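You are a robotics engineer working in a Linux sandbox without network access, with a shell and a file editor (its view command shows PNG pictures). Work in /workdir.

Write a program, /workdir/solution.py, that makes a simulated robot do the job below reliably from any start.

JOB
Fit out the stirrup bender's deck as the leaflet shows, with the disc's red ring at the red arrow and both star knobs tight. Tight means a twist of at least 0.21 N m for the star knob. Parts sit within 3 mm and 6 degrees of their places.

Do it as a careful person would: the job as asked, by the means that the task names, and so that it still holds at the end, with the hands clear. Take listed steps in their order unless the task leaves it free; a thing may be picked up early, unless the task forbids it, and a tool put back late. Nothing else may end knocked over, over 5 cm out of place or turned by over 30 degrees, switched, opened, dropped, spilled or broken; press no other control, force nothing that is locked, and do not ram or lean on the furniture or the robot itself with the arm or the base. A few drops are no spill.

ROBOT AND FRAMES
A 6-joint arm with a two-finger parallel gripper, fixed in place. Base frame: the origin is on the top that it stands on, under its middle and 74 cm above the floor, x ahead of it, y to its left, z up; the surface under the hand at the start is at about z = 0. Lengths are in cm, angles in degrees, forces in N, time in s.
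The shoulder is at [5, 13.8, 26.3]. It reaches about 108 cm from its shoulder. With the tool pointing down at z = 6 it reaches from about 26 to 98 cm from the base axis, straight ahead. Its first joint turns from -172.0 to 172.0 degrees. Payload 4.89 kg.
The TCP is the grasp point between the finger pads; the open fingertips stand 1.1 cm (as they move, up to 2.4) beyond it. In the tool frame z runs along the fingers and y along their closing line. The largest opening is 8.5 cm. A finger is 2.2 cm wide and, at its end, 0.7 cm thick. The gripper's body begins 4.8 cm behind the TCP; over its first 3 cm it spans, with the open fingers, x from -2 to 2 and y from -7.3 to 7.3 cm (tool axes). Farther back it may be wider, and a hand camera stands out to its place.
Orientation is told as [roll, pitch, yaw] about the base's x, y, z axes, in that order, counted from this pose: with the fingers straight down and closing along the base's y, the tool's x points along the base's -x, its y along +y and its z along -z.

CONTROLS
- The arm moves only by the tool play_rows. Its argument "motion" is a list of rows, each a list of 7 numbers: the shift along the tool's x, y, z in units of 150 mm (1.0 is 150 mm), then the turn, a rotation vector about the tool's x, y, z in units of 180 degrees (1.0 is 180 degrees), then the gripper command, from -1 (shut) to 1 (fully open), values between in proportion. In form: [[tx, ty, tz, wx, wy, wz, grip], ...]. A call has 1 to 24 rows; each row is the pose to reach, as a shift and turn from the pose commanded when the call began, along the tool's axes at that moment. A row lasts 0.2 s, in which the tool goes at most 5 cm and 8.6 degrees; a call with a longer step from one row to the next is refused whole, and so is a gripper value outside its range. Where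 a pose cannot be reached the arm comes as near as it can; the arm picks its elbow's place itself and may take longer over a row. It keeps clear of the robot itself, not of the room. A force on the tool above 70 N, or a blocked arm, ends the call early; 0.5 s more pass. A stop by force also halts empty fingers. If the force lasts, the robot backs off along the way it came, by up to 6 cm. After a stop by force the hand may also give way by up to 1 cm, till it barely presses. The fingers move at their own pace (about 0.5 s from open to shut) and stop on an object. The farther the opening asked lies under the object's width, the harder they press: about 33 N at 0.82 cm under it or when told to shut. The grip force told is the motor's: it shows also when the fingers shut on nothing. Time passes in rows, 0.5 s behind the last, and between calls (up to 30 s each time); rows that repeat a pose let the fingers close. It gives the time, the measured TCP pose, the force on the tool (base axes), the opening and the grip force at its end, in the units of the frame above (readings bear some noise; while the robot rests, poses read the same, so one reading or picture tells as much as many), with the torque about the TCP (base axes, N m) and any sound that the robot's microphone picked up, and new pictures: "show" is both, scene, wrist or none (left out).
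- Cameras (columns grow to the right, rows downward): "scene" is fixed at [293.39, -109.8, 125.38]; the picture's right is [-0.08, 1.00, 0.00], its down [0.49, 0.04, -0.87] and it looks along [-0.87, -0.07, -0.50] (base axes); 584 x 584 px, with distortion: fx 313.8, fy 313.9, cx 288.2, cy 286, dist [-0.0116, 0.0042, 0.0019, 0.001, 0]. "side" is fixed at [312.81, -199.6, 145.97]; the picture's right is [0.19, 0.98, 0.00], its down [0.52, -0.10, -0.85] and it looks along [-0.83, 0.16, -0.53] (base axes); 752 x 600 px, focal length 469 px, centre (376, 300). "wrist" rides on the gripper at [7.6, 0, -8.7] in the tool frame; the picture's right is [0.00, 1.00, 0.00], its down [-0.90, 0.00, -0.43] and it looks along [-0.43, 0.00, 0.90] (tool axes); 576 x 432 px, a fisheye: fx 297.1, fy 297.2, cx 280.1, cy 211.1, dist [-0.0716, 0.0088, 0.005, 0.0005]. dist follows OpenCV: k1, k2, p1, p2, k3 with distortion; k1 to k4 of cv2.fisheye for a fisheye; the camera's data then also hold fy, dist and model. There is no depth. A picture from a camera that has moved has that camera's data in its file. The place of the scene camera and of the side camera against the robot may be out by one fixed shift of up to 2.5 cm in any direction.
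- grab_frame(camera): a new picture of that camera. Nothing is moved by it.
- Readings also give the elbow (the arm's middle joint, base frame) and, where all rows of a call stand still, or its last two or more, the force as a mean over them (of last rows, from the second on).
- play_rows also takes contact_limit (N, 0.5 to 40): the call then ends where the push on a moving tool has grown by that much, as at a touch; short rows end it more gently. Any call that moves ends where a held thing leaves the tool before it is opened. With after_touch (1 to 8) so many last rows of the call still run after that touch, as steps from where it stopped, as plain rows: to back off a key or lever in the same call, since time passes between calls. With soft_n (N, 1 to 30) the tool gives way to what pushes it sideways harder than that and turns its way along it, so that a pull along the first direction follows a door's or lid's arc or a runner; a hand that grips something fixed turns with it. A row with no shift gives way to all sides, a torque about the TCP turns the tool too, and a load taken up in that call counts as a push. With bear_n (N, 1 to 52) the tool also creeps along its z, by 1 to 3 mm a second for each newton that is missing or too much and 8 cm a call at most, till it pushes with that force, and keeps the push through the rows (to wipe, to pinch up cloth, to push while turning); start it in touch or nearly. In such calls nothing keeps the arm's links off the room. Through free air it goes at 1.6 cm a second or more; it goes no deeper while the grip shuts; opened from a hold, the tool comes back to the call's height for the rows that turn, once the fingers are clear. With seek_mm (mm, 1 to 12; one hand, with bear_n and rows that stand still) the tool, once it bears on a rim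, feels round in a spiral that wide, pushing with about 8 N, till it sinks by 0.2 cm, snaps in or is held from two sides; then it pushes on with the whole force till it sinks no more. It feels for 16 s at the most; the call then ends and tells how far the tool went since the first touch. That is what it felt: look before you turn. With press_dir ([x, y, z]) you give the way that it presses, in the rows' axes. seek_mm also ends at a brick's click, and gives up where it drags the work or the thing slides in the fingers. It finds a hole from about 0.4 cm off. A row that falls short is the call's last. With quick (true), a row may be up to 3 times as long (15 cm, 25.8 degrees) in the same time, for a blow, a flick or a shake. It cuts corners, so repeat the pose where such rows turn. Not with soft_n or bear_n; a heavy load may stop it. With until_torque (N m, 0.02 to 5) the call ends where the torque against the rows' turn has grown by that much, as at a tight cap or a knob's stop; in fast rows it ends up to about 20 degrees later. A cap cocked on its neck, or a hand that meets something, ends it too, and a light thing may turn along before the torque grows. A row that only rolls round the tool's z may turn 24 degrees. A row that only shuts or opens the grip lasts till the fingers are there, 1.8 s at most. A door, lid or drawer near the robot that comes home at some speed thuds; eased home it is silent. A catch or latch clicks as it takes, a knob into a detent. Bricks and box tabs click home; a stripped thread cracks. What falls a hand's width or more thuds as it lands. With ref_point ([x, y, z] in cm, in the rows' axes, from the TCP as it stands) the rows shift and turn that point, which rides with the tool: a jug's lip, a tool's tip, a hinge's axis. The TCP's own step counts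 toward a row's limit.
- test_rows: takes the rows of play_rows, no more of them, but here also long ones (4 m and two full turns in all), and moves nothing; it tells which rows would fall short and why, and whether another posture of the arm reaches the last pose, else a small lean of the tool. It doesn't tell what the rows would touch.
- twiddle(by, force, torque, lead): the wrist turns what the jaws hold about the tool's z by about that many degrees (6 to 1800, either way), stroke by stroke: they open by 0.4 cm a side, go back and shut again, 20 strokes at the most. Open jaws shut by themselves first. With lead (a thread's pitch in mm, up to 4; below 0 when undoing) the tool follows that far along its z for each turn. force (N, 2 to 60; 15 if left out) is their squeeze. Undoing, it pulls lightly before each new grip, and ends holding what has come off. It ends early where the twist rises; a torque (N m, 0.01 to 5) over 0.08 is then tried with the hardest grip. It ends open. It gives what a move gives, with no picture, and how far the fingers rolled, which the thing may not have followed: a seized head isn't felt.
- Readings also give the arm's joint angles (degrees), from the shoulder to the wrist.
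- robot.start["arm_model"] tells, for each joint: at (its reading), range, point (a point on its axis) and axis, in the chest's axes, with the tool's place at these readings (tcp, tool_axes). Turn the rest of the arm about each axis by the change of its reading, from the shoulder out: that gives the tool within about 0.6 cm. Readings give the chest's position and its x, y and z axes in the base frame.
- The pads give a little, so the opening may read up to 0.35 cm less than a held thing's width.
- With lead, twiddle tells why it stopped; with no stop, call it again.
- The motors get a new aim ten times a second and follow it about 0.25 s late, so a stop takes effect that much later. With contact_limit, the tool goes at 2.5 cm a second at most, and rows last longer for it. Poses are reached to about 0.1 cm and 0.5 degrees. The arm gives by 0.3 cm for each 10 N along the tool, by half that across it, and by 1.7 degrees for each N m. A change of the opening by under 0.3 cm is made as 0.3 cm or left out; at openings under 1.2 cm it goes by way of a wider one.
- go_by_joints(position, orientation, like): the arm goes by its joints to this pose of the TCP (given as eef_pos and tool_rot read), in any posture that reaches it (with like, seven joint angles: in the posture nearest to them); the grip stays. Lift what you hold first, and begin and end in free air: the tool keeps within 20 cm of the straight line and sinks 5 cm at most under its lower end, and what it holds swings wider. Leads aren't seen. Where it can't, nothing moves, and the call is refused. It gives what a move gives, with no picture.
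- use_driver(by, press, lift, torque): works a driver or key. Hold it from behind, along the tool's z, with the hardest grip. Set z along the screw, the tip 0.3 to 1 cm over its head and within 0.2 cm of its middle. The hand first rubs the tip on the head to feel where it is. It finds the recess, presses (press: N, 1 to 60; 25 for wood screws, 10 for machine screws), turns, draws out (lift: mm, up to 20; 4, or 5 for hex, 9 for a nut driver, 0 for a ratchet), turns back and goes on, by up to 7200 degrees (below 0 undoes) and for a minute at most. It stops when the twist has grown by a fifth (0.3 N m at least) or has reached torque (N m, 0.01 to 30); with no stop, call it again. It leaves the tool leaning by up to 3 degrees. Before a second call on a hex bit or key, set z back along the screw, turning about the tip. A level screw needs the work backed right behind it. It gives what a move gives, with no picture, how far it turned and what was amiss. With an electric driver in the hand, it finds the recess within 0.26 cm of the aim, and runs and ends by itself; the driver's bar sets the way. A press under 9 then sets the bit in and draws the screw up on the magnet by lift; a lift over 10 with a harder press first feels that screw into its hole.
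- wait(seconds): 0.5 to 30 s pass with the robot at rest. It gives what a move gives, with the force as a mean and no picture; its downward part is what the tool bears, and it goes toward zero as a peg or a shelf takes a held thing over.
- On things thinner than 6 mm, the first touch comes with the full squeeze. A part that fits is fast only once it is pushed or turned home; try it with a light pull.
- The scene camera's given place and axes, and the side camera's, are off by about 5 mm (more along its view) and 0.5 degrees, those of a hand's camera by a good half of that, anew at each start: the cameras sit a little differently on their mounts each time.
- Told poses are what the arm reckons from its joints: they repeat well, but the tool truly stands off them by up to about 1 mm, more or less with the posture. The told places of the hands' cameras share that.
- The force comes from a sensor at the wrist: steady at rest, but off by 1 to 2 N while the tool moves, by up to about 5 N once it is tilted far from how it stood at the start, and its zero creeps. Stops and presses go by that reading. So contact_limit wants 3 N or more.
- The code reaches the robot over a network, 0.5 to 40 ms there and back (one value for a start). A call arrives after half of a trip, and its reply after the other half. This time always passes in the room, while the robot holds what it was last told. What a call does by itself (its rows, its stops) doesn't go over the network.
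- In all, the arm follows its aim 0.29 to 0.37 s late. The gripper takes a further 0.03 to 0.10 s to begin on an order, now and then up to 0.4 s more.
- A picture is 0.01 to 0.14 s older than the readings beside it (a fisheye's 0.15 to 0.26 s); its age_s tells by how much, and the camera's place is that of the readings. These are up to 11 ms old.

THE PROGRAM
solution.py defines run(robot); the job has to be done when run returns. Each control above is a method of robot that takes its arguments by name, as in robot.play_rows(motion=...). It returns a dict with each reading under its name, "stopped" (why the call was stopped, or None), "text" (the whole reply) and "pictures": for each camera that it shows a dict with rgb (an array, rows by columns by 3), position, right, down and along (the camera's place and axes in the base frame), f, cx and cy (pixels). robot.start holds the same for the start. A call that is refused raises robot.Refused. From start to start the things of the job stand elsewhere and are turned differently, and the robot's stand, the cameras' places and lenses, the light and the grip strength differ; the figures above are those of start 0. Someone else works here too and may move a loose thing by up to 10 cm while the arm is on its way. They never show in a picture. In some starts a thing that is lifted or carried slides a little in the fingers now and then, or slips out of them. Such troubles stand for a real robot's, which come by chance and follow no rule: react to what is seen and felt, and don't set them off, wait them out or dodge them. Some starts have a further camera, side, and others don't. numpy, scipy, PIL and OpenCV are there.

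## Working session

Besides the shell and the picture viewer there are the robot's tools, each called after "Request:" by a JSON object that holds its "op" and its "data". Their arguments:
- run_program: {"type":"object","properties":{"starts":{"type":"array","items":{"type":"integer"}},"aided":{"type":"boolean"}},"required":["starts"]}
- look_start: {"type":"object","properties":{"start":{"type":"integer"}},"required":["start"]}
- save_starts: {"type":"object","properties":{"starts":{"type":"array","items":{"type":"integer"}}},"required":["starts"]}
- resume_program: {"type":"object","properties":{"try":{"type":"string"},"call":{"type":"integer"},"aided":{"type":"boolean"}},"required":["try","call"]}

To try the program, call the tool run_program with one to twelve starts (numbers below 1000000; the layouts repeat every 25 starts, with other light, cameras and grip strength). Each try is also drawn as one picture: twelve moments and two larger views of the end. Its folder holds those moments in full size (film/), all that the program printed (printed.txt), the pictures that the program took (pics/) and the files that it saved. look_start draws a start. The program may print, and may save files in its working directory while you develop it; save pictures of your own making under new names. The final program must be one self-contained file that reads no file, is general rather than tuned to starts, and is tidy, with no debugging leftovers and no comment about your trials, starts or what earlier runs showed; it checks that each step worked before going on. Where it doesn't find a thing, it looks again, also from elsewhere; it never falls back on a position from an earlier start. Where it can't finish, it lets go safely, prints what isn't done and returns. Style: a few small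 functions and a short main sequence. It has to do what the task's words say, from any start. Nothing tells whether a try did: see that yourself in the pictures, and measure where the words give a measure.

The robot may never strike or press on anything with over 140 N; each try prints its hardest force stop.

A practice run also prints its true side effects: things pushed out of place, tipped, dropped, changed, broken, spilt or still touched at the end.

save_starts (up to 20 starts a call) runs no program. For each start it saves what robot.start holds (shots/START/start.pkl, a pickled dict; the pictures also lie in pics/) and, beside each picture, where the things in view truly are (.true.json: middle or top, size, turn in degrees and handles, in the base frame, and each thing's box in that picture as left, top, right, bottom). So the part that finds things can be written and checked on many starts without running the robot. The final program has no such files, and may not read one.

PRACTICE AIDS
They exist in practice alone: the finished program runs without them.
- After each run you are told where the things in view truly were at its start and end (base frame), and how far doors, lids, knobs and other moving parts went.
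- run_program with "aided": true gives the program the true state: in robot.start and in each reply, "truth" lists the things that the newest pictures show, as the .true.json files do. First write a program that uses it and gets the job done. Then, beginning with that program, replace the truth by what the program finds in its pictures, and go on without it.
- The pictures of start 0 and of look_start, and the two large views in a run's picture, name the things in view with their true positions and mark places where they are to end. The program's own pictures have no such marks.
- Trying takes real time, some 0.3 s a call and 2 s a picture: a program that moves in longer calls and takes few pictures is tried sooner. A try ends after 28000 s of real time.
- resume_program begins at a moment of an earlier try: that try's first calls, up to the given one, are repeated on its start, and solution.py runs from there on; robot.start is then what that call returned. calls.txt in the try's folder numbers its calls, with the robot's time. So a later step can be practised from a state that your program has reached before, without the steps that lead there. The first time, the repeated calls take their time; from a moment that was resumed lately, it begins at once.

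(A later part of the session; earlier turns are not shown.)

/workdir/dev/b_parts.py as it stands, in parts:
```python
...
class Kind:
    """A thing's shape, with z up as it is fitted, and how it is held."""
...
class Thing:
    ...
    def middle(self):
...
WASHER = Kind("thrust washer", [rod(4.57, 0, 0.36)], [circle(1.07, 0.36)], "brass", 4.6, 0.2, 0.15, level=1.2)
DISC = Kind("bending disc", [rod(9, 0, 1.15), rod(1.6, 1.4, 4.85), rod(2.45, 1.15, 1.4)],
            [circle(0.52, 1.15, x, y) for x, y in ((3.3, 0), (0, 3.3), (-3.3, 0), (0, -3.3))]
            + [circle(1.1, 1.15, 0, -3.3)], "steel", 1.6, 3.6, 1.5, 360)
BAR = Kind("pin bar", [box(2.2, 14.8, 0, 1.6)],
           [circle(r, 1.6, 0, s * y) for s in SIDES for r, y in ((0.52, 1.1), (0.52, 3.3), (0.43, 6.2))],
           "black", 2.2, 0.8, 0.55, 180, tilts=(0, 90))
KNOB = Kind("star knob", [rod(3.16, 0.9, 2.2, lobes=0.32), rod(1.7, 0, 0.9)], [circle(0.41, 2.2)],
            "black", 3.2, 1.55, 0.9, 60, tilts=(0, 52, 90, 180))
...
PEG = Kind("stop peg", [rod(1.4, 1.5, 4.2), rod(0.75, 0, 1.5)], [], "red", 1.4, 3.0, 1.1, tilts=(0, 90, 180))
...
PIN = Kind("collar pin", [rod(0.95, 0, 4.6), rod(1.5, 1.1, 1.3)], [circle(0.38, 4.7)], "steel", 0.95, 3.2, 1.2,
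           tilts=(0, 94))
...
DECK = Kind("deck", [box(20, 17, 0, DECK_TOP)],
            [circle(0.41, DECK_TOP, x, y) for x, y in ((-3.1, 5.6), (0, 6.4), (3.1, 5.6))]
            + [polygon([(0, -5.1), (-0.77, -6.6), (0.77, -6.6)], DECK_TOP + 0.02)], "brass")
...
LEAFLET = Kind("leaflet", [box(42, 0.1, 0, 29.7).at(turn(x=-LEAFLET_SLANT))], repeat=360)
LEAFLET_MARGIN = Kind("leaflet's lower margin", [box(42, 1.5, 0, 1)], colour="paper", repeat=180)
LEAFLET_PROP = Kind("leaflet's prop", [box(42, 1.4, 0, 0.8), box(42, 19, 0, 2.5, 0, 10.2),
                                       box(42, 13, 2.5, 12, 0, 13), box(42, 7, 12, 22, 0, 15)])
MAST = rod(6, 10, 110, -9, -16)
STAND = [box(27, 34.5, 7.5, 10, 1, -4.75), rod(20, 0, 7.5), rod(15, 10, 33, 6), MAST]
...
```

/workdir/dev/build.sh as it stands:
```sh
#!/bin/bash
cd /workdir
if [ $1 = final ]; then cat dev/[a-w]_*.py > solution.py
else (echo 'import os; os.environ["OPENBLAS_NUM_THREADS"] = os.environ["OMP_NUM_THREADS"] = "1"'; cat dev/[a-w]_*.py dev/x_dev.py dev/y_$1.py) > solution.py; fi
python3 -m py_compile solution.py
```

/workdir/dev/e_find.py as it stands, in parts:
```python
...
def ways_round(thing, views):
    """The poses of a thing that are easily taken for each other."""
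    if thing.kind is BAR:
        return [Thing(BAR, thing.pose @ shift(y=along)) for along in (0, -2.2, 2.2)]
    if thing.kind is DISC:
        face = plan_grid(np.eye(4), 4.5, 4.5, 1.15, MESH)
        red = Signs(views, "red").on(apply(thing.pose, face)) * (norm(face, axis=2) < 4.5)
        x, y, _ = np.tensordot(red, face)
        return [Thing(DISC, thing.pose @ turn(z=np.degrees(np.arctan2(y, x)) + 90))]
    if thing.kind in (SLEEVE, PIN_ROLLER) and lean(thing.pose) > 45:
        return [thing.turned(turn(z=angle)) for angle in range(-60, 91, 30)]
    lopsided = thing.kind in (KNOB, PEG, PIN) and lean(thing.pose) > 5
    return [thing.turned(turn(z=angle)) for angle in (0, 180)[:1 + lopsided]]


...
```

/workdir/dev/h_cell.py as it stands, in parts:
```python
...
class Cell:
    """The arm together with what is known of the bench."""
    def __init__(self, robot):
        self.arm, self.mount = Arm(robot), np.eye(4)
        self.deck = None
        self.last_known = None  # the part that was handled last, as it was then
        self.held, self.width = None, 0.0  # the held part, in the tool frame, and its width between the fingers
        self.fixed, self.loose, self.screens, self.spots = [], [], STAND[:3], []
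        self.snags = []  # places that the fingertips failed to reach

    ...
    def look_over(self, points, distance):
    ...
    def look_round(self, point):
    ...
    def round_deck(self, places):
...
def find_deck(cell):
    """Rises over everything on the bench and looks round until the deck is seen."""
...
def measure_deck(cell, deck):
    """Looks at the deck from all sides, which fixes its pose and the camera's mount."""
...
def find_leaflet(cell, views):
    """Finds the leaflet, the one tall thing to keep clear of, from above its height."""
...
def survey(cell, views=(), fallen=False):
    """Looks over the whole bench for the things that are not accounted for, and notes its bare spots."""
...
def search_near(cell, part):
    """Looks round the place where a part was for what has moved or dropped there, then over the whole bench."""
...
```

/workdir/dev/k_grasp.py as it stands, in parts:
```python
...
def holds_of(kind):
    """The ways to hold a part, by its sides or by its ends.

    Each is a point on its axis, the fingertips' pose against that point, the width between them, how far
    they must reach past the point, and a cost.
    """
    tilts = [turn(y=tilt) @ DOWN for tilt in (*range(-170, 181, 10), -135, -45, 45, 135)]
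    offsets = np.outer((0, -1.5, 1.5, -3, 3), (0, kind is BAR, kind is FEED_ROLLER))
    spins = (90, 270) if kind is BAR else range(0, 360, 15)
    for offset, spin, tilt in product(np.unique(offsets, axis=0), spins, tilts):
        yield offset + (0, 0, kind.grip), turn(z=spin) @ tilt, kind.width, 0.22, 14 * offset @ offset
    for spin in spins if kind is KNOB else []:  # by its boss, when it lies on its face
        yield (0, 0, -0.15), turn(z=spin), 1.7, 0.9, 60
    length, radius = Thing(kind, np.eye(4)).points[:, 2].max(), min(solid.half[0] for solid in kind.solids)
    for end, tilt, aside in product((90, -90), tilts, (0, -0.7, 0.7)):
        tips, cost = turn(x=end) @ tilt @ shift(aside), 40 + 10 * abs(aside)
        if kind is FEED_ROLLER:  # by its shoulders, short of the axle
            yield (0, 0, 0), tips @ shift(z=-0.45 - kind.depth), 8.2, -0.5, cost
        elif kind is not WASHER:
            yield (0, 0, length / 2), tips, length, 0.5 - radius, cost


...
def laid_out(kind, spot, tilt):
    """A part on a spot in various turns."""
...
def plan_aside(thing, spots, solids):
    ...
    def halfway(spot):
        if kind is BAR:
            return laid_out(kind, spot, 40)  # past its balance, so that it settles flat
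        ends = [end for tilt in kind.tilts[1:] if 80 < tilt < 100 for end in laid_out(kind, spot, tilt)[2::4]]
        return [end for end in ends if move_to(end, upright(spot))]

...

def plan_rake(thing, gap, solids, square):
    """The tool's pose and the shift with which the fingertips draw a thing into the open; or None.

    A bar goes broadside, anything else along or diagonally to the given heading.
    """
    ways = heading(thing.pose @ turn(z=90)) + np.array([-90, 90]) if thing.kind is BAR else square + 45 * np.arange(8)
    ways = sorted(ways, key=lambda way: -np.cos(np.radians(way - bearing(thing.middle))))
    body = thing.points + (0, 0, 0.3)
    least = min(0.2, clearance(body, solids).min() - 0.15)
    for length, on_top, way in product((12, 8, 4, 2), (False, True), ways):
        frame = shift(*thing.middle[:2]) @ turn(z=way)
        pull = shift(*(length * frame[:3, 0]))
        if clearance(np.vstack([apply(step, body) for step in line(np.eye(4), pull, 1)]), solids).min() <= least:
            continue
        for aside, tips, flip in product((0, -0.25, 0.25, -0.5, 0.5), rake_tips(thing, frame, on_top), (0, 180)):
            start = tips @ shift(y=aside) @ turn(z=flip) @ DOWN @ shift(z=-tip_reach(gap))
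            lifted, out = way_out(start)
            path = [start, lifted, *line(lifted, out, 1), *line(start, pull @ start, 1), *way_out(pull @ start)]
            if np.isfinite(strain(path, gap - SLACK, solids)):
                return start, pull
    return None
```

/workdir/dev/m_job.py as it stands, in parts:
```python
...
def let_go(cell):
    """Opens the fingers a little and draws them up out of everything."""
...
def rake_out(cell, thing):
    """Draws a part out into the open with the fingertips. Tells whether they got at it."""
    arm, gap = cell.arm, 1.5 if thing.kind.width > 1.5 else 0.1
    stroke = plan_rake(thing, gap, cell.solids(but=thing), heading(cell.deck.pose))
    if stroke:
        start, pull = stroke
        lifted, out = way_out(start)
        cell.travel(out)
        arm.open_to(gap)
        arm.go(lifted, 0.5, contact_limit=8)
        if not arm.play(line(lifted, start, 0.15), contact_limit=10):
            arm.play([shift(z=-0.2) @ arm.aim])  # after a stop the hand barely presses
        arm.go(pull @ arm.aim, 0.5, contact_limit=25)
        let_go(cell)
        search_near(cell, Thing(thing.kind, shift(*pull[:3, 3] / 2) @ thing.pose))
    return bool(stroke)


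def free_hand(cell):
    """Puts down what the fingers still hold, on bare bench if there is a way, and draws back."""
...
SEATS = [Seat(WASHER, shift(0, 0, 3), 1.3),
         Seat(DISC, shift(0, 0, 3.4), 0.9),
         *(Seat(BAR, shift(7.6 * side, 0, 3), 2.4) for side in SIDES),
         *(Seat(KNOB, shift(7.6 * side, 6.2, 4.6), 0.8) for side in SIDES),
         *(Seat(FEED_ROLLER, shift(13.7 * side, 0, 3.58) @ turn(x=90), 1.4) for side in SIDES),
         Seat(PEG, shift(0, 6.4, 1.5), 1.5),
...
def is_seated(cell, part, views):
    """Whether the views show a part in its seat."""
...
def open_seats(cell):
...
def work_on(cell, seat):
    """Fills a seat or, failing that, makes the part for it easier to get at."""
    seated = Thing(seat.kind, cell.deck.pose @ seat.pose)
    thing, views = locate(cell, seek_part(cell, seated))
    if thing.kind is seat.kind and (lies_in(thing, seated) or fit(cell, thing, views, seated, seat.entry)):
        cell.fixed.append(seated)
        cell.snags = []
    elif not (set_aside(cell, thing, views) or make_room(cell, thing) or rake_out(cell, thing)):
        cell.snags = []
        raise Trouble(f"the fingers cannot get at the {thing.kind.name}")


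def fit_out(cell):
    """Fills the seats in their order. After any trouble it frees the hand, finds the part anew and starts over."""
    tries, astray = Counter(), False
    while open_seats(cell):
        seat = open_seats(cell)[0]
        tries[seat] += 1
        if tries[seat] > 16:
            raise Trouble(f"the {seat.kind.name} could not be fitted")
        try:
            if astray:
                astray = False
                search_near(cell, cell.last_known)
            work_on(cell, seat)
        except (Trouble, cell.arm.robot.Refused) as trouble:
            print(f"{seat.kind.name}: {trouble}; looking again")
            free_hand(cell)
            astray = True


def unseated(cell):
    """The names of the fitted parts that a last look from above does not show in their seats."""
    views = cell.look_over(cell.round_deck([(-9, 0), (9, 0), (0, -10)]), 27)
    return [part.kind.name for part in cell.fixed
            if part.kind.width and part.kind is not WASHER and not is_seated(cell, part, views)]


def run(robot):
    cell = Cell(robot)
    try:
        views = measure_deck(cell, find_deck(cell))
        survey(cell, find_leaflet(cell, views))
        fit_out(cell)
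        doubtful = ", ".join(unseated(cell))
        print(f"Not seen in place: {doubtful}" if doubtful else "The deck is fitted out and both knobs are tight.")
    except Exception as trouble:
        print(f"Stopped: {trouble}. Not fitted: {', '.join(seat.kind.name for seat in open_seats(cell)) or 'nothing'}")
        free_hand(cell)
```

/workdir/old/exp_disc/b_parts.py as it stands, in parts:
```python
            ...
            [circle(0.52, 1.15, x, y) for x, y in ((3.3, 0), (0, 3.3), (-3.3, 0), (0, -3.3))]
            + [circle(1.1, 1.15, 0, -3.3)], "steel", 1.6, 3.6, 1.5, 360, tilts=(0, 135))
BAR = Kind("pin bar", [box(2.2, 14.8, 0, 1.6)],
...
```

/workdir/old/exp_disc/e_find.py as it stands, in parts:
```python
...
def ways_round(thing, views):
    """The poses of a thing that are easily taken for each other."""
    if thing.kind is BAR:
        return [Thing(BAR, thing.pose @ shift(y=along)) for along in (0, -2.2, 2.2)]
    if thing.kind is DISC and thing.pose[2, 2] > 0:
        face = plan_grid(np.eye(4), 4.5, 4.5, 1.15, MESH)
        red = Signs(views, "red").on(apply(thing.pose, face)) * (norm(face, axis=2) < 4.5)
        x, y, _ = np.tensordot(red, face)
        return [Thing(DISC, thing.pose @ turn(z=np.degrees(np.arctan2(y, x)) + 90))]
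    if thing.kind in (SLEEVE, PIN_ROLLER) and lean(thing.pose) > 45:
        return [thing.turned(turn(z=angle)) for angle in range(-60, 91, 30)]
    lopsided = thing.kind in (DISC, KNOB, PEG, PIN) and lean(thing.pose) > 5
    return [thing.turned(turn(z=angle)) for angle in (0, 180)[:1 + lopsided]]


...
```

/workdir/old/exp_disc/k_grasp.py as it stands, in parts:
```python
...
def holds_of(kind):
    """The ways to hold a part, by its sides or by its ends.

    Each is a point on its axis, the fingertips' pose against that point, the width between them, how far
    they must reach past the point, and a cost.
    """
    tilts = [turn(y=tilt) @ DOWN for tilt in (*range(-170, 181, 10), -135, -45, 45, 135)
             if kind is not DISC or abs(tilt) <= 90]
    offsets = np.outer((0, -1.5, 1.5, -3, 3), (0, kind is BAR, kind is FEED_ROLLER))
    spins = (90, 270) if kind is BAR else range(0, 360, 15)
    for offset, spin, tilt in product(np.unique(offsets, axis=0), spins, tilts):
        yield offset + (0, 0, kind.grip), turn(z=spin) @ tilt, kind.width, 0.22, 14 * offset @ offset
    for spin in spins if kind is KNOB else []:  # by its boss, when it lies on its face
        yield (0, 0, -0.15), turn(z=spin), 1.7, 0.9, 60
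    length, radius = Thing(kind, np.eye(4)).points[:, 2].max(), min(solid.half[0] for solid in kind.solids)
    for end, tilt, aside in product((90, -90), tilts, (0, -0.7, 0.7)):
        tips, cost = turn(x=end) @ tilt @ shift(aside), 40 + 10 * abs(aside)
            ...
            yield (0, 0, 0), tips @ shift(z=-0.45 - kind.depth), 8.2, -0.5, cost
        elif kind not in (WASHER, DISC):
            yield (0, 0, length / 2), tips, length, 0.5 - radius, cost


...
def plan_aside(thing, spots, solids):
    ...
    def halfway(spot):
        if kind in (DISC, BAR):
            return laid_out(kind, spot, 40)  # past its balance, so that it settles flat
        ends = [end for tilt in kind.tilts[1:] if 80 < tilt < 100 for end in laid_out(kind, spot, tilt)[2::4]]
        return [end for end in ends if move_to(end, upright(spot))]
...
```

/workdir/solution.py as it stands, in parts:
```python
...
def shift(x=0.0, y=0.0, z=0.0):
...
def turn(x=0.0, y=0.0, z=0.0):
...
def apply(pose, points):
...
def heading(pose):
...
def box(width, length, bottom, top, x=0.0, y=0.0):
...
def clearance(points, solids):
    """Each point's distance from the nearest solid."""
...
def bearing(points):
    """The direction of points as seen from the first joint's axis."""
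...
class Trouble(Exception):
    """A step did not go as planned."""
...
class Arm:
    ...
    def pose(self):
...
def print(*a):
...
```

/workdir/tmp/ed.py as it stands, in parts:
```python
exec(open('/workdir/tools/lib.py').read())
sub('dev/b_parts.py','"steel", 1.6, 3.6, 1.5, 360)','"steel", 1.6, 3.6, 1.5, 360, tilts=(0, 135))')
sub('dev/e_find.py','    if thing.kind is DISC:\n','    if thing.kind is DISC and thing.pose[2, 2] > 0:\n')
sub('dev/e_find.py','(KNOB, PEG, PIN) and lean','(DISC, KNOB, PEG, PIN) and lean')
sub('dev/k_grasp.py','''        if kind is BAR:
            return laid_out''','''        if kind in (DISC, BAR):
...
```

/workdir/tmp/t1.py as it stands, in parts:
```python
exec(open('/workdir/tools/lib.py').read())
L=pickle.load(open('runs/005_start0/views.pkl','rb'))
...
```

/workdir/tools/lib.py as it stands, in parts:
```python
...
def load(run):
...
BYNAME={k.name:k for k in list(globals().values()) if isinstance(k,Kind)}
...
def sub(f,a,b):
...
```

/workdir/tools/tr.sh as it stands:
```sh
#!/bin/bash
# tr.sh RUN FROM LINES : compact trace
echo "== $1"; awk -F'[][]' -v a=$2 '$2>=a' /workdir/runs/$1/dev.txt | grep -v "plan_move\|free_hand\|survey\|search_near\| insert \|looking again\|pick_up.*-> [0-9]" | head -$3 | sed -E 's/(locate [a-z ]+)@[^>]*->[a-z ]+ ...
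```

```bash
cd /workdir && cp -r dev old/dev_041 && python3 - <<'E'
exec(open('/workdir/tools/lib.py').read())
k,m,h='dev/k_grasp.py','dev/m_job.py','dev/h_cell.py'
# leaflet prop
sub('dev/b_parts.py','''Kind("leaflet's prop", [box(42, 1.4, 0, 0.8), box(42, 19, 0, 2.5, 0, 10.2),
                                       box(42, 13, 2.5, 12, 0, 13), box(42, 7, 12, 22, 0, 15)])''',
'''Kind("leaflet's prop",
                    [box(42, 19, 0, 2.3, 0, 10.2), box(42, 13, 2.3, 12, 0, 13), box(42, 7, 12, 22, 0, 15)])''')
# rake memory
s=open(k).read(); a,b=s.index('def plan_rake'),s.index('    body = thing.points')
s=s[:a]+'''def rake_frames(thing, square):
    """Frames under a thing with x along the ways to draw it: broadside for a bar, else by a given heading."""
    ways = heading(thing.pose @ turn(z=90)) + np.array([-90, 90]) if thing.kind is BAR else square + 45 * np.arange(8)
    outward_first = sorted(ways, key=lambda way: -np.cos(np.radians(way - bearing(thing.middle))))
    return [shift(*thing.middle[:2]) @ turn(z=way) for way in outward_first]


def plan_rake(thing, gap, solids, frames):
    """The frame, the tool's pose and the shift with which the fingertips draw a thing into the open; or None."""
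'''+s[b:]
open(k,'w').write(s)
sub(k,'''on_top, way in product((12, 8, 4, 2), (False, True), ways):
        frame = shift(*thing.middle[:2]) @ turn(z=way)
''','''on_top, frame in product((12, 8, 4, 2), (False, True), frames):
''')
sub(k,'return start, pull','return frame, start, pull')
sub(m,'''    stroke = plan_rake(thing, gap, cell.solids(but=thing), heading(cell.deck.pose))
    if stroke:
        start, pull = stroke
''','''    untried = [frame for frame in rake_frames(thing, heading(cell.deck.pose))
               if not any(np.allclose(frame, other, atol=0.4) for other in cell.raked)]
    stroke = plan_rake(thing, gap, cell.solids(but=thing), untried)
    if stroke:
        frame, start, pull = stroke
        cell.raked.append(frame)
''')
sub(h,"self.snags = []  # places that the fingertips failed to reach","self.snags, self.raked = [], []  # places that the fingertips failed to reach, and ways they have raked")
s=open(m).read(); open(m,'w').write(s.replace("cell.snags = []","cell.snags, cell.raked = [], []"))
# upside-down disc
sub('dev/b_parts.py', '"steel", 1.6, 3.6, 1.5, 360)', '"steel", 1.6, 3.6, 1.5, 360, tilts=(0, 135))')
sub('dev/e_find.py', 'if thing.kind is DISC:', 'if thing.kind is DISC and thing.pose[2, 2] > 0:')
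sub('dev/e_find.py', '(KNOB, PEG, PIN)', '(DISC, KNOB, PEG, PIN)')
sub(k, 'elif kind is not WASHER:', 'elif kind not in (WASHER, DISC):')
sub(k, 'if kind is BAR:\n            return laid_out(kind, spot, 40)', 'if kind in (DISC, BAR):\n            return laid_out(kind, spot, 40)')
sub(k, '''1.7, 0.9, 60
''', '''1.7, 0.9, 60
    for spin in spins if kind is DISC else []:  # by its rim, when it lies on its post
        yield (0, 0, 0.575), turn(z=spin) @ turn(x=90) @ shift(z=-2.7 - kind.depth), 1.15, -3.5, 150
''')
# reopen seats
s=open(m).read(); a=s.index('def fit_out')
s=s[:a]+'''def unseated(cell):
    """The fitted parts that looks from above do not show in their seats."""
    views = cell.look_over(cell.round_deck([(-9, 0), (9, 0), (0, -10)]), 27)
    return [part for part in cell.fixed if part.kind.width and part.kind is not WASHER
            and not is_seated(cell, part, views) and not is_seated(cell, part, cell.look_round(part.middle))]


def reopen_seats(cell):
    """Strikes those parts off the fitted ones that nothing holds down and that were knocked out of their seats."""
    for part in unseated(cell):
        if part.kind not in (DISC, BAR, KNOB):
            cell.fixed.remove(part)


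def fit_out(cell):
    """Fills the seats in their order. After any trouble it frees the hand, finds the parts anew and starts over."""
    tries, astray = Counter(), False
    while open_seats(cell):
        seat = open_seats(cell)[0]
        try:
            if astray:
                astray = False
                reopen_seats(cell)
                search_near(cell, cell.last_known)
            elif tries[seat] < 16:
                tries[seat] += 1
                work_on(cell, seat)
            else:
                raise RuntimeError(f"the {seat.kind.name} could not be fitted")
        except (Trouble, cell.arm.robot.Refused) as trouble:
            print(f"{seat.kind.name}: {trouble}; looking again")
            free_hand(cell)
            astray = True


def run(robot):
    cell = Cell(robot)
    try:
        views = measure_deck(cell, find_deck(cell))
        survey(cell, find_leaflet(cell, views))
        fit_out(cell)
        doubtful = ", ".join(part.kind.name for part in unseated(cell))
        print(f"Not seen in place: {doubtful}" if doubtful else "The deck is fitted out and both knobs are tight.")
    except Exception as trouble:
        print(f"Stopped: {trouble}. Not fitted: {', '.join(seat.kind.name for seat in open_seats(cell)) or 'nothing'}")
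        free_hand(cell)
'''
s=s.replace('''        try:
            if astray:
                astray = False
                reopen_seats(cell)
                search_near(cell, cell.last_known)
            elif tries[seat] < 16:
                tries[seat] += 1
                work_on(cell, seat)
            else:
                raise RuntimeError(f"the {seat.kind.name} could not be fitted")
''','''        steps[seat] += 1
        if steps[seat] > 24:
            raise Trouble(f"the {seat.kind.name} could not be fitted")
        try:
            if astray:
                astray = False
                reopen_seats(cell)
                search_near(cell, cell.last_known)
            else:
                work_on(cell, seat)
''').replace("tries, astray = Counter()","steps, astray = Counter()")
open(m,'w').write(s)
E
awk 'length>120' dev/[a-w]_*.py; grep -h "is_seated.*False" runs/0[234]*/dev.txt | sed 's/^[^ ]* is_seated //; s/@.*//' | sort | uniq -c; grep -c "is_seated.*False" runs/0[234]*/dev.txt | grep -v ":0" | tr '\n' ' '
cat > tools/mk_resume.py <<'E'
# mk_resume.py RUN CALL SEAT [LASTSEAT]: builds a solution.py that goes on from that call with that seat, starting with a trouble (needs no pictures)
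exec(open('/workdir/tools/lib.py').read())
r,n,k=sys.argv[1],int(sys.argv[2]),int(sys.argv[3]); d=pickle.load(open(f'runs/{r}/log.pkl','rb')); last=int(sys.argv[-1])
ev=[e for e in d['events'] if e['n']>=n][0]
solids=STAND+[s for n_,p in ev['fixed']+ev['loose'] for s in Thing(BYNAME[n_],p).solids]
spots=[p for p in apply(d['deck'],[(x,y,0) for x in range(-40,41,2) for y in range(-28,20,2)]) if clearance(p,solids)>6]
st=dict(deck=d['deck'],mount=d['mount'],fixed=ev['fixed'],loose=ev['loose'],spots=np.array(spots),k=k,at=ev['frame'])
os.system('dev/build.sh main')
open('solution.py','a').write(f'''
ST = pickle.loads({pickle.dumps(st)!r})
def _run(robot):
    N = {{k.name: k for k in list(globals().values()) if isinstance(k, Kind)}}
    cell = Cell(robot); cell.deck = Thing(DECK, ST['deck']); cell.mount = ST['mount']; cell.spots = list(ST['spots']); cell.arm.opening = cell.arm.gap
    cell.fixed, cell.loose = ([Thing(N[n], p) for n, p in ST[a]] for a in ('fixed', 'loose'))
    cell.screens += [t for t in cell.fixed if t.kind is LEAFLET][0].solids
    del SEATS[{last} + 1:]
    cell.last_known = Thing(SEATS[ST['k']].kind, shift(z=12) @ ST['at'])
    let_go(cell); reopen_seats(cell); search_near(cell, cell.last_known)
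    fit_out(cell)
    print([p.kind.name for p in unseated(cell)])
''')
E
python3 tools/mk_resume.py 041_start312 181 1
```

```text
      3 feed roller
      2 star knob
      2 stop peg
runs/030_start211/dev.txt:1 runs/036_start221/dev.txt:1 runs/037_start215/dev.txt:1 runs/038_start216/dev.txt:1 runs/041_start313/dev.txt:1 runs/041_start315/dev.txt:1 runs/041_start321/dev.txt:1 
```

Request:
{"op": "resume_program", "data": {"try": "041_start312", "call": 181, "aided": true}}

```text
start 312: the program ran to its end; ended at 414 s after 100 calls; force stops 0; side effects: none; picture: runs/042_start312/film.png
truly, at the start (base frame, cm): thrust washer middle [36.3, -30.2, 1.4], turned -109.0 degrees; bending disc middle [15.0, -29.7, 2.5], turned -16.0 degrees; centre sleeve middle [40.1, -42.4, 1.3], turned 155.0 degrees; angle stop peg middle [42.8, -58.8, 2.2], turned -144.0 degrees; small pin bar middle [42.5, -18.6, 0.8], turned -114.0 degrees; collar pin middle [18.3, -70.1, 2.4], turned -12.0 degrees; pin roller middle [48.0, -60.4, 1.3], turned 38.0 degrees; feed roller middle [40.3, -82.3, 1.8], turned -13.0 degrees; small pin bar middle [27.3, -6.7, 0.8], turned -48.0 degrees; collar pin middle [23.7, -76.0, 2.4], turned -130.0 degrees; pin roller middle [27.6, -68.1, 1.3], turned -156.0 degrees; feed roller middle [45.1, -83.4, 1.8], turned -13.0 degrees; star knob middle [13.2, -86.5, 1.1], turned 136.0 degrees; star knob middle [26.0, -96.3, 1.1], turned -3.0 degrees; washer rest middle [36.3, -30.2, 0.6], turned -109.0 degrees; bending deck leaflet middle [61.7, -58.1, 13.3], turned -92.0 degrees
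truly, at the end (base frame, cm): bending disc middle [27.5, -54.0, 5.9], turned -90.0 degrees; centre sleeve middle [40.1, -42.4, 1.3], turned 155.0 degrees; angle stop peg middle [42.8, -58.8, 2.2], turned -144.0 degrees; small pin bar middle [42.5, -18.6, 0.8], turned -114.0 degrees; collar pin middle [18.3, -70.1, 2.4], turned -12.0 degrees; pin roller middle [48.0, -60.4, 1.3], turned 38.0 degrees; feed roller middle [40.3, -82.3, 1.8], turned -13.0 degrees; small pin bar middle [27.3, -6.7, 0.8], turned -48.0 degrees; collar pin middle [23.7, -76.0, 2.4], turned -130.0 degrees; pin roller middle [27.6, -68.1, 1.3], turned -156.0 degrees; feed roller middle [45.1, -83.4, 1.8], turned -13.0 degrees; star knob middle [13.2, -86.5, 1.1], turned 136.0 degrees; star knob middle [26.0, -96.3, 1.1], turned -3.0 degrees; pin holder middle [30.5, -81.0, 0.8], turned -90.0 degrees; roller rest middle [42.6, -82.8, 1.0], turned -103.0 degrees
[]
114s 100 calls
VERDICT ok 0.08
```

```bash
cd /workdir && tools/tr.sh $(ls runs | tail -1) 0 18 | sed 's/bending disc//g'
```

```text
== 042_start312
[25] find  True -> @[-12.82 -16.72 3.56]t135 true-est [-0. 0.04 -0.04] tilt 135
[28] locate @[-12.81 -16.72 3.56]t135 true-est [-0. 0.04 -0.04] tilt 135
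[28] plan_aside @[-12.81 -16.72 3.56]t135 -> grasp(l48 w1.6 c8)
[40] check_hold -> @[ -5.99 -18.15 11.58]t135 true-est [0.02 0.47 0.03] tilt 135
[43] check_hold -> @[ -1.84 -22.4 9.78]t40 true-est [-0.05 0.01 0.1 ] tilt 40
[46] lower -> @[ -1.72 -22.25 3.26]t40
[65] find  True -> @[ -2.12 -21.21 0.59]t0 true-est [ 0.01 -0.01 0.06] tilt 0
[68] locate @[ -2.14 -21.19 0.59]t0 true-est [-0. -0.03 0.06] tilt 0
[80] check_hold -> @[ -2.21 -21.22 8.57]t0 true-est [0.03 0. 0.07] tilt 0
[83] check_hold -> @[-0.03 0.05 7.89]t0 true-est [-0.04 -0.02 0.06] tilt 0
[86] lower 0.90 -> @[-0.01 0.05 3.98]t0
[90] is_seated @[ 0. -0. 3.97]t0 -> True
[100] is_seated @[ 0. -0. 3.97]t0 -> True
```

```bash
cd /workdir && cat dev/build.sh && wc -l dev/*.py && ls runs | tail -30 && cat tools/mk_resume.py
```

```text
#!/bin/bash
cd /workdir
if [ $1 = final ]; then cat dev/[a-w]_*.py > solution.py
else (echo 'import os; os.environ["OPENBLAS_NUM_THREADS"] = os.environ["OMP_NUM_THREADS"] = "1"'; cat dev/[a-w]_*.py dev/x_dev.py dev/y_$1.py) > solution.py; fi
python3 -m py_compile solution.py
  124 dev/a_geo.py
   88 dev/b_parts.py
   34 dev/base0.py
   87 dev/c_body.py
  257 dev/d_see.py
  141 dev/e_find.py
  101 dev/f_arm.py
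  193 dev/h_cell.py
  182 dev/k_grasp.py
   44 dev/kin.py
  326 dev/m_job.py
   30 dev/x_dev.py
   32 dev/y_aided.py
   98 dev/y_fault.py
   64 dev/y_main.py
   19 dev/y_probe.py
   13 dev/y_survey.py
 1833 total
031_start305
031_start306
031_start307
031_start308
031_start309
031_start310
031_start311
032_start302
032_start305
032_start309
032_start311
033_start302
034_start302
035_start210
036_start221
037_start215
038_start216
039_start305
040_start305
041_start312
041_start313
041_start314
041_start315
041_start316
041_start317
041_start318
041_start319
041_start320
041_start321
042_start312
# mk_resume.py RUN CALL SEAT [LASTSEAT]: builds a solution.py that goes on from that call with that seat, starting with a trouble (needs no pictures)
exec(open('/workdir/tools/lib.py').read())
r,n,k=sys.argv[1],int(sys.argv[2]),int(sys.argv[3]); d=pickle.load(open(f'runs/{r}/log.pkl','rb')); last=int(sys.argv[-1])
ev=[e for e in d['events'] if e['n']>=n][0]
solids=STAND+[s for n_,p in ev['fixed']+ev['loose'] for s in Thing(BYNAME[n_],p).solids]
spots=[p for p in apply(d['deck'],[(x,y,0) for x in range(-40,41,2) for y in range(-28,20,2)]) if clearance(p,solids)>6]
st=dict(deck=d['deck'],mount=d['mount'],fixed=ev['fixed'],loose=ev['loose'],spots=np.array(spots),k=k,at=ev['frame'])
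os.system('dev/build.sh main')
open('solution.py','a').write(f'''
ST = pickle.loads({pickle.dumps(st)!r})
def _run(robot):
    N = {{k.name: k for k in list(globals().values()) if isinstance(k, Kind)}}
    cell = Cell(robot); cell.deck = Thing(DECK, ST['deck']); cell.mount = ST['mount']; cell.spots = list(ST['spots']); cell.arm.opening = cell.arm.gap
    cell.fixed, cell.loose = ([Thing(N[n], p) for n, p in ST[a]] for a in ('fixed', 'loose'))
    cell.screens += [t for t in cell.fixed if t.kind is LEAFLET][0].solids
    del SEATS[{last} + 1:]
    cell.last_known = Thing(SEATS[ST['k']].kind, shift(z=12) @ ST['at'])
    let_go(cell); reopen_seats(cell); search_near(cell, cell.last_known)
    fit_out(cell)
    print([p.kind.name for p in unseated(cell)])
''')
```

```bash
cd /workdir && cat dev/m_job.py
```

```text
# ---------------------------------------------------------------- handling a part

def locate(cell, thing):
    """Takes a part off the cell's lists and measures it from above. Returns it with that view."""
    (cell.loose if thing in cell.loose else cell.fixed).remove(thing)
    cell.last_known = thing
    views = cell.look_over([thing.middle], 19)
    seen, share = measure(thing, views, cell.solids(), 0.4)
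    if share < 0.28 and traces_of(thing, views):
        raise Trouble(f"the {thing.kind.name} is no longer where it was")
    return seen, views


def last_look(cell, thing, views):
    """A part as it is seen from just over it."""
    late, others = cell.look(), cell.solids()
    seen, share = measure(thing, [late], others)
    if share < 0.25 and traces_of(thing, [late], others):
        raise Trouble(f"the {thing.kind.name} is no longer where it was")
    views = [*views, late] if norm(seen.middle - thing.middle) < 0.4 else [late]
    likelier, _ = best_of(measure(way, views, others) for way in ways_round(seen, views))
    if norm((likelier.pose - seen.pose)[:3, 3]) > 1.5:
        cell.loose.append(likelier)
        raise Trouble(f"the {thing.kind.name} lies otherwise than it seemed")
    return measure(seen, views, others, 0)[0]


def pick_up(cell, thing, views, grasp):
    """Takes a part and lifts it clear."""
    arm = cell.arm
    cell.travel(way_out(grasp.pick)[1])
    arm.open_to(grasp.width + SLACK)
    arm.go(way_out(grasp.pick, 4)[1], 0.5, contact_limit=8)
    pick = last_look(cell, thing, views).pose @ inv(thing.pose) @ grasp.pick
    lifted, out = way_out(pick)
    if not arm.play(line(arm.aim, lifted, 0.5) + line(lifted, pick, 0.3), contact_limit=6):
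        arm.play([shift(z=0.15) @ arm.aim])  # the fingertips come forward as they shut
    aside, _, short = (inv(arm.pose) @ pick)[:3, 3]
    if (arm.pose - pick)[2, 3] > 0.45:
        cell.snags += [box(1, 0.7, 1.7, 2.4, 0, side * (arm.gap / 2 + 0.35)).at(pick) for side in SIDES]
        raise Trouble(f"the fingers met something on the way to the {thing.kind.name}")
    for opening in (grasp.width + 0.25, grasp.width - 0.1, 0):
        arm.open_to(opening)
    if abs(arm.gap - grasp.width) > 0.28:
        raise Trouble(f"the fingers missed the {thing.kind.name}")
    cell.held, cell.width = Thing(thing.kind, shift(aside, 0, short) @ grasp.held.pose), grasp.width
    arm.go(lifted, 0.5, contact_limit=25)
    arm.go(out, 1)
    check_hold(cell)


def measure_held(thing, view, frame, swings):
    """The best fit of a part that has slid down between the fingers and swung about the frame's y axis."""
    starts = [frame @ turn(y=swing) @ shift(z=-drop) @ inv(frame) @ thing.pose
              for swing, drop in product(swings, np.arange(0, thing.kind.depth + 1.1, 0.25))]
    return best_of(measure(Thing(thing.kind, start), [view], within=0, spread=IN_HAND, frame=frame) for start in starts)


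def check_hold(cell):
    """Looks at the part in the fingers and notes how it has slid or swung there."""
    arm, kind = cell.arm, cell.held.kind
    view = View(arm.snapshot(), cell.mount)
    if not cell.holding():
        raise Trouble(f"the {kind.name} slipped out")
    thing = Thing(kind, arm.pose @ cell.held.pose)
    frame = shift(*apply(thing.pose, (0, 0, kind.grip))) @ turn(z=heading(arm.pose @ turn(z=90)) - 90)
    seen, share = measure_held(thing, view, frame, [0])
    if share < 0.4:
        swung, better = measure_held(thing, view, frame, (-21, -14, -7, 7, 14, 21))
        if better > 1.7 * share:
            seen, share = swung, better
    slid = norm(seen.middle - thing.middle) > 0.25 or norm(rotvec(inv(thing.pose) @ seen.pose)) > 3
    if slid and share > max(0.33, 0.08 + measure(thing, [view], within=0, spread=UNMOVED)[1]):
        cell.held = Thing(kind, inv(arm.pose) @ seen.pose)


def lower(cell, goal, entry):
    """Brings the held part over a goal pose and down until it bears."""
    arm = cell.arm
    height = max(entry + 3, LIFT - 1 - Thing(cell.held.kind, goal).points[:, 2].min())
    cell.travel(shift(z=height) @ goal @ inv(cell.held.pose))
    check_hold(cell)
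    place = goal @ inv(cell.held.pose)
    arm.go(shift(z=entry + 2) @ place, 0.5, contact_limit=8)
    if arm.play(line(arm.aim, shift(z=entry + 0.5) @ place, 0.4), contact_limit=5):
        arm.play(line(arm.aim, shift(z=-1) @ place, 0.12), contact_limit=5)


def height_over(cell, goal):
    return (cell.arm.pose @ cell.held.pose - goal)[2, 3]


def insert(cell, goal, entry):
    """Lowers the held part into its seat, feeling for the way in if it lands on the rim."""
    arm = cell.arm
    for seek in (2, 4):
        lower(cell, goal, entry)
        if height_over(cell, goal) > 0.3:
            arm.play([arm.aim] * 6, bear_n=10, seek_mm=seek, press_dir=(-arm.aim[2, :3]).tolist())
        if height_over(cell, goal) <= 0.3:
            return
        check_hold(cell)
        if -0.3 <= height_over(cell, goal) <= 0.55:
            return
        arm.go(shift(z=3) @ arm.aim, 0.5, contact_limit=25)
    raise Trouble(f"the {cell.held.kind.name} does not go in")


def let_go(cell):
    """Opens the fingers a little and draws them up out of everything."""
    arm = cell.arm
    if cell.held:
        cell.last_known, cell.held = Thing(cell.held.kind, arm.pose @ cell.held.pose), None
    if arm.opening == 0:
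        arm.open_to(arm.gap + SLACK)
    rise = LIFT + 4 - arm.pose[2, 3]
    for tool in way_out(arm.aim, max(5.5, rise)) if rise > 0 else []:
        arm.play(line(arm.aim, tool, 1))


def set_aside(cell, thing, views):
    """Puts a part down at a handier spot, or in a handier way. Tells whether the fingers got round it."""
    move = plan_aside(thing, cell.spots, cell.solids() + cell.snags)
    if move:
        grasp, goal = move
        pick_up(cell, thing, views, grasp)
        lower(cell, goal, 0)
        let_go(cell)
        search_near(cell, Thing(thing.kind, goal))
    return bool(move)


def hems_in(part, thing):
    return clearance(thing.points, part.solids).min() < 2.5


def make_room(cell, thing):
    """Sets aside a loose part or a fitted feed roller that hems a thing in. Tells whether it did."""
    for part in cell.loose + [part for part in cell.fixed if part.kind is FEED_ROLLER]:
        others = cell.solids(but=part) + thing.solids
        if part.kind.width and hems_in(part, thing) and plan_aside(part, cell.spots, others):
            cell.loose.append(thing)
            return set_aside(cell, *locate(cell, part))
    return False


def rake_out(cell, thing):
    """Draws a part out into the open with the fingertips. Tells whether they got at it."""
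    arm, gap = cell.arm, 1.5 if thing.kind.width > 1.5 else 0.1
    untried = [frame for frame in rake_frames(thing, heading(cell.deck.pose))
               if not any(np.allclose(frame, other, atol=0.4) for other in cell.raked)]
    stroke = plan_rake(thing, gap, cell.solids(but=thing), untried)
    if stroke:
        frame, start, pull = stroke
        cell.raked.append(frame)
        lifted, out = way_out(start)
        cell.travel(out)
        arm.open_to(gap)
        arm.go(lifted, 0.5, contact_limit=8)
        if not arm.play(line(lifted, start, 0.15), contact_limit=10):
            arm.play([shift(z=-0.2) @ arm.aim])  # after a stop the hand barely presses
        arm.go(pull @ arm.aim, 0.5, contact_limit=25)
        let_go(cell)
        search_near(cell, Thing(thing.kind, shift(*pull[:3, 3] / 2) @ thing.pose))
    return bool(stroke)


def free_hand(cell):
    """Puts down what the fingers still hold, on bare bench if there is a way, and draws back."""
    arm = cell.arm
    if cell.holding():
        arm.play(line(arm.aim, shift(z=max(0.0, 14 - arm.pose[2, 3])) @ arm.aim, 0.5), contact_limit=25)
        here = arm.aim @ cell.held.pose
        roomy = [spot for spot in cell.spots if clearance(spot, cell.solids()) > 9]
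        for spot in sorted(roomy, key=lambda spot: norm(spot - here[:3, 3]))[:40:4]:
            path = cell.route(shift(*(spot - here[:3, 3])[:2]) @ arm.aim, 10)
            if path:
                arm.play(path)
                break
    if cell.holding():
        drop = apply(arm.aim, cell.load())[:, 2].min() + 0.5
        arm.play(line(arm.aim, shift(z=-drop) @ arm.aim, 0.3), contact_limit=5)
    let_go(cell)


# ---------------------------------------------------------------- the job

@dataclass(eq=False)
class Seat:
    kind: Kind
    pose: np.ndarray  # in the deck's frame
    entry: float  # how far above that the part first meets its counterpart


SEATS = [Seat(WASHER, shift(0, 0, 3), 1.3),
         Seat(DISC, shift(0, 0, 3.4), 0.9),
         *(Seat(BAR, shift(7.6 * side, 0, 3), 2.4) for side in SIDES),
         *(Seat(KNOB, shift(7.6 * side, 6.2, 4.6), 0.8) for side in SIDES),
         *(Seat(FEED_ROLLER, shift(13.7 * side, 0, 3.58) @ turn(x=90), 1.4) for side in SIDES),
         Seat(PEG, shift(0, 6.4, 1.5), 1.5),
         Seat(SLEEVE, shift(0, 0, 4.8), 3.6),
         *(Seat(PIN, shift(x, -3.3, 3.5), 1.2) for x in (0, -7.6)),
         *(Seat(PIN_ROLLER, shift(x, -3.3, 4.8), 3.35) for x in (0, -7.6))]
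KNOB_TORQUE, KNOB_PITCH = 0.33, 1.25  # N m, mm


def screw_on(cell, goal, entry):
    """Stands the held knob on its stud and turns it until it is tight."""
    arm = cell.arm
    lower(cell, shift(z=entry) @ goal, 0)
    if not cell.holding() or abs(height_over(cell, goal) - entry) > 0.35 or lean(arm.pose) > 4:
        raise Trouble("the star knob does not stand square on its stud")
    for _ in range(6):
        arm.twiddle(by=1800, force=15, torque=KNOB_TORQUE, lead=KNOB_PITCH)
        if "torque asked" in (arm.reply["stopped"] or ""):
            return
    let_go(cell)
    raise Trouble("the star knob does not tighten")


def is_seated(cell, part, views):
    """Whether the views show a part in its seat."""
    seen, share = measure(part, views, cell.solids(but=part), 0.65)
    return share > 0.3 and norm(seen.middle - part.middle) < 0.4


def open_seats(cell):
    return [seat for seat in SEATS if not any(
        part.kind is seat.kind and np.allclose(part.pose, cell.deck.pose @ seat.pose) for part in cell.fixed)]


def next_part(cell, seated):
    """A loose part that the seated one would hem in, or else one that suits the seat; None if there is none."""
    parts = [thing for thing in cell.loose if thing.kind.width]
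    in_the_way = [part for part in parts if hems_in(seated, part)]
    return next(iter(in_the_way + [part for part in parts[::-1] if part.kind is seated.kind]), None)


def seek_part(cell, seated):
    """The part to handle next for a seat. If none is known it searches the bench, then the seat itself."""
    if not next_part(cell, seated):
        survey(cell, fallen=True)
    if not next_part(cell, seated):
        search_near(cell, seated)
    if not next_part(cell, seated):
        raise LookupError(f"the {seated.kind.name} could not be found")
    return next_part(cell, seated)


def lies_in(thing, seated):
    """Whether a part has dropped right into its seat."""
    turned = thing.kind is DISC and abs(heading(inv(seated.pose) @ thing.pose)) > 5
    return thing.kind is not KNOB and not turned and clearance(thing.points, seated.solids).max() < 0.3


def fit(cell, thing, views, seated, entry):
    """Takes a part to its seat. Tells whether it could go there in one move."""
    move = plan_move(thing, alike(seated), cell.solids() + cell.snags, 2 if thing.kind is KNOB else 25)
    if move:
        grasp, goal = move
        pick_up(cell, thing, views, grasp)
        (screw_on if thing.kind is KNOB else insert)(cell, goal, entry)
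        let_go(cell)
        if not (is_seated(cell, seated, [cell.look()]) or is_seated(cell, seated, cell.look_round(seated.middle))):
            raise Trouble(f"the {thing.kind.name} is not in its seat")
    return bool(move)


def work_on(cell, seat):
    """Fills a seat or, failing that, makes the part for it easier to get at."""
    seated = Thing(seat.kind, cell.deck.pose @ seat.pose)
    thing, views = locate(cell, seek_part(cell, seated))
    if thing.kind is seat.kind and (lies_in(thing, seated) or fit(cell, thing, views, seated, seat.entry)):
        cell.fixed.append(seated)
        cell.snags, cell.raked = [], []
    elif not (set_aside(cell, thing, views) or make_room(cell, thing) or rake_out(cell, thing)):
        cell.snags, cell.raked = [], []
        raise Trouble(f"the fingers cannot get at the {thing.kind.name}")


def unseated(cell):
    """The fitted parts that looks from above do not show in their seats."""
    views = cell.look_over(cell.round_deck([(-9, 0), (9, 0), (0, -10)]), 27)
    return [part for part in cell.fixed if part.kind.width and part.kind is not WASHER
            and not is_seated(cell, part, views) and not is_seated(cell, part, cell.look_round(part.middle))]


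def reopen_seats(cell):
    """Strikes those parts off the fitted ones that nothing holds down and that were knocked out of their seats."""
    for part in unseated(cell):
        if part.kind not in (DISC, BAR, KNOB):
            cell.fixed.remove(part)


def fit_out(cell):
    """Fills the seats in their order. After any trouble it frees the hand, finds the parts anew and starts over."""
    steps, astray = Counter(), False
    while open_seats(cell):
        seat = open_seats(cell)[0]
        steps[seat] += 1
        if steps[seat] > 24:
            raise Trouble(f"the {seat.kind.name} could not be fitted")
        try:
            if astray:
                astray = False
                reopen_seats(cell)
                search_near(cell, cell.last_known)
            else:
                work_on(cell, seat)
        except (Trouble, cell.arm.robot.Refused) as trouble:
            print(f"{seat.kind.name}: {trouble}; looking again")
            free_hand(cell)
            astray = True


def run(robot):
    cell = Cell(robot)
    try:
        views = measure_deck(cell, find_deck(cell))
        survey(cell, find_leaflet(cell, views))
        fit_out(cell)
        doubtful = ", ".join(part.kind.name for part in unseated(cell))
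        print(f"Not seen in place: {doubtful}" if doubtful else "The deck is fitted out and both knobs are tight.")
    except Exception as trouble:
        print(f"Stopped: {trouble}. Not fitted: {', '.join(seat.kind.name for seat in open_seats(cell)) or 'nothing'}")
        free_hand(cell)
```

```bash
cd /workdir && ls runs/041_start313 runs/041_start320; python3 tools/mk_resume.py 041_start313 630 9 && echo ok; sed -n 620,640p runs/041_start313/calls.txt | cut -c1-150; cat runs/041_start313/printed.txt | tail -30
```

```text
runs/041_start313:
calls.txt
dev.txt
film.png
log.pkl
printed.txt
solution.py

runs/041_start320:
calls.txt
dev.txt
film.png
log.pkl
printed.txt
solution.py
ok
620 1280.2 s play_rows
621 1281.5 s play_rows
622 1282.9 s play_rows
623 1284.9 s play_rows
624 1285.8 s play_rows
625 1285.8 s test_rows
626 1287.7 s play_rows
627 1288.9 s play_rows
628 1290.1 s play_rows
629 1291.2 s play_rows
630 1292.6 s play_rows
631 1293.8 s play_rows
632 1295.5 s play_rows
633 1295.5 s test_rows
634 1296.9 s play_rows
635 1297.8 s play_rows
636 1297.8 s test_rows
637 1299.1 s play_rows
638 1299.9 s play_rows
639 1300.0 s test_rows
640 1301.4 s play_rows
FAILED pin roller 1132 the pin roller could not be found
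Not seen in place: stop peg
2088s 1141 calls
VERDICT [('stop peg', 1.31)] 0.14
```

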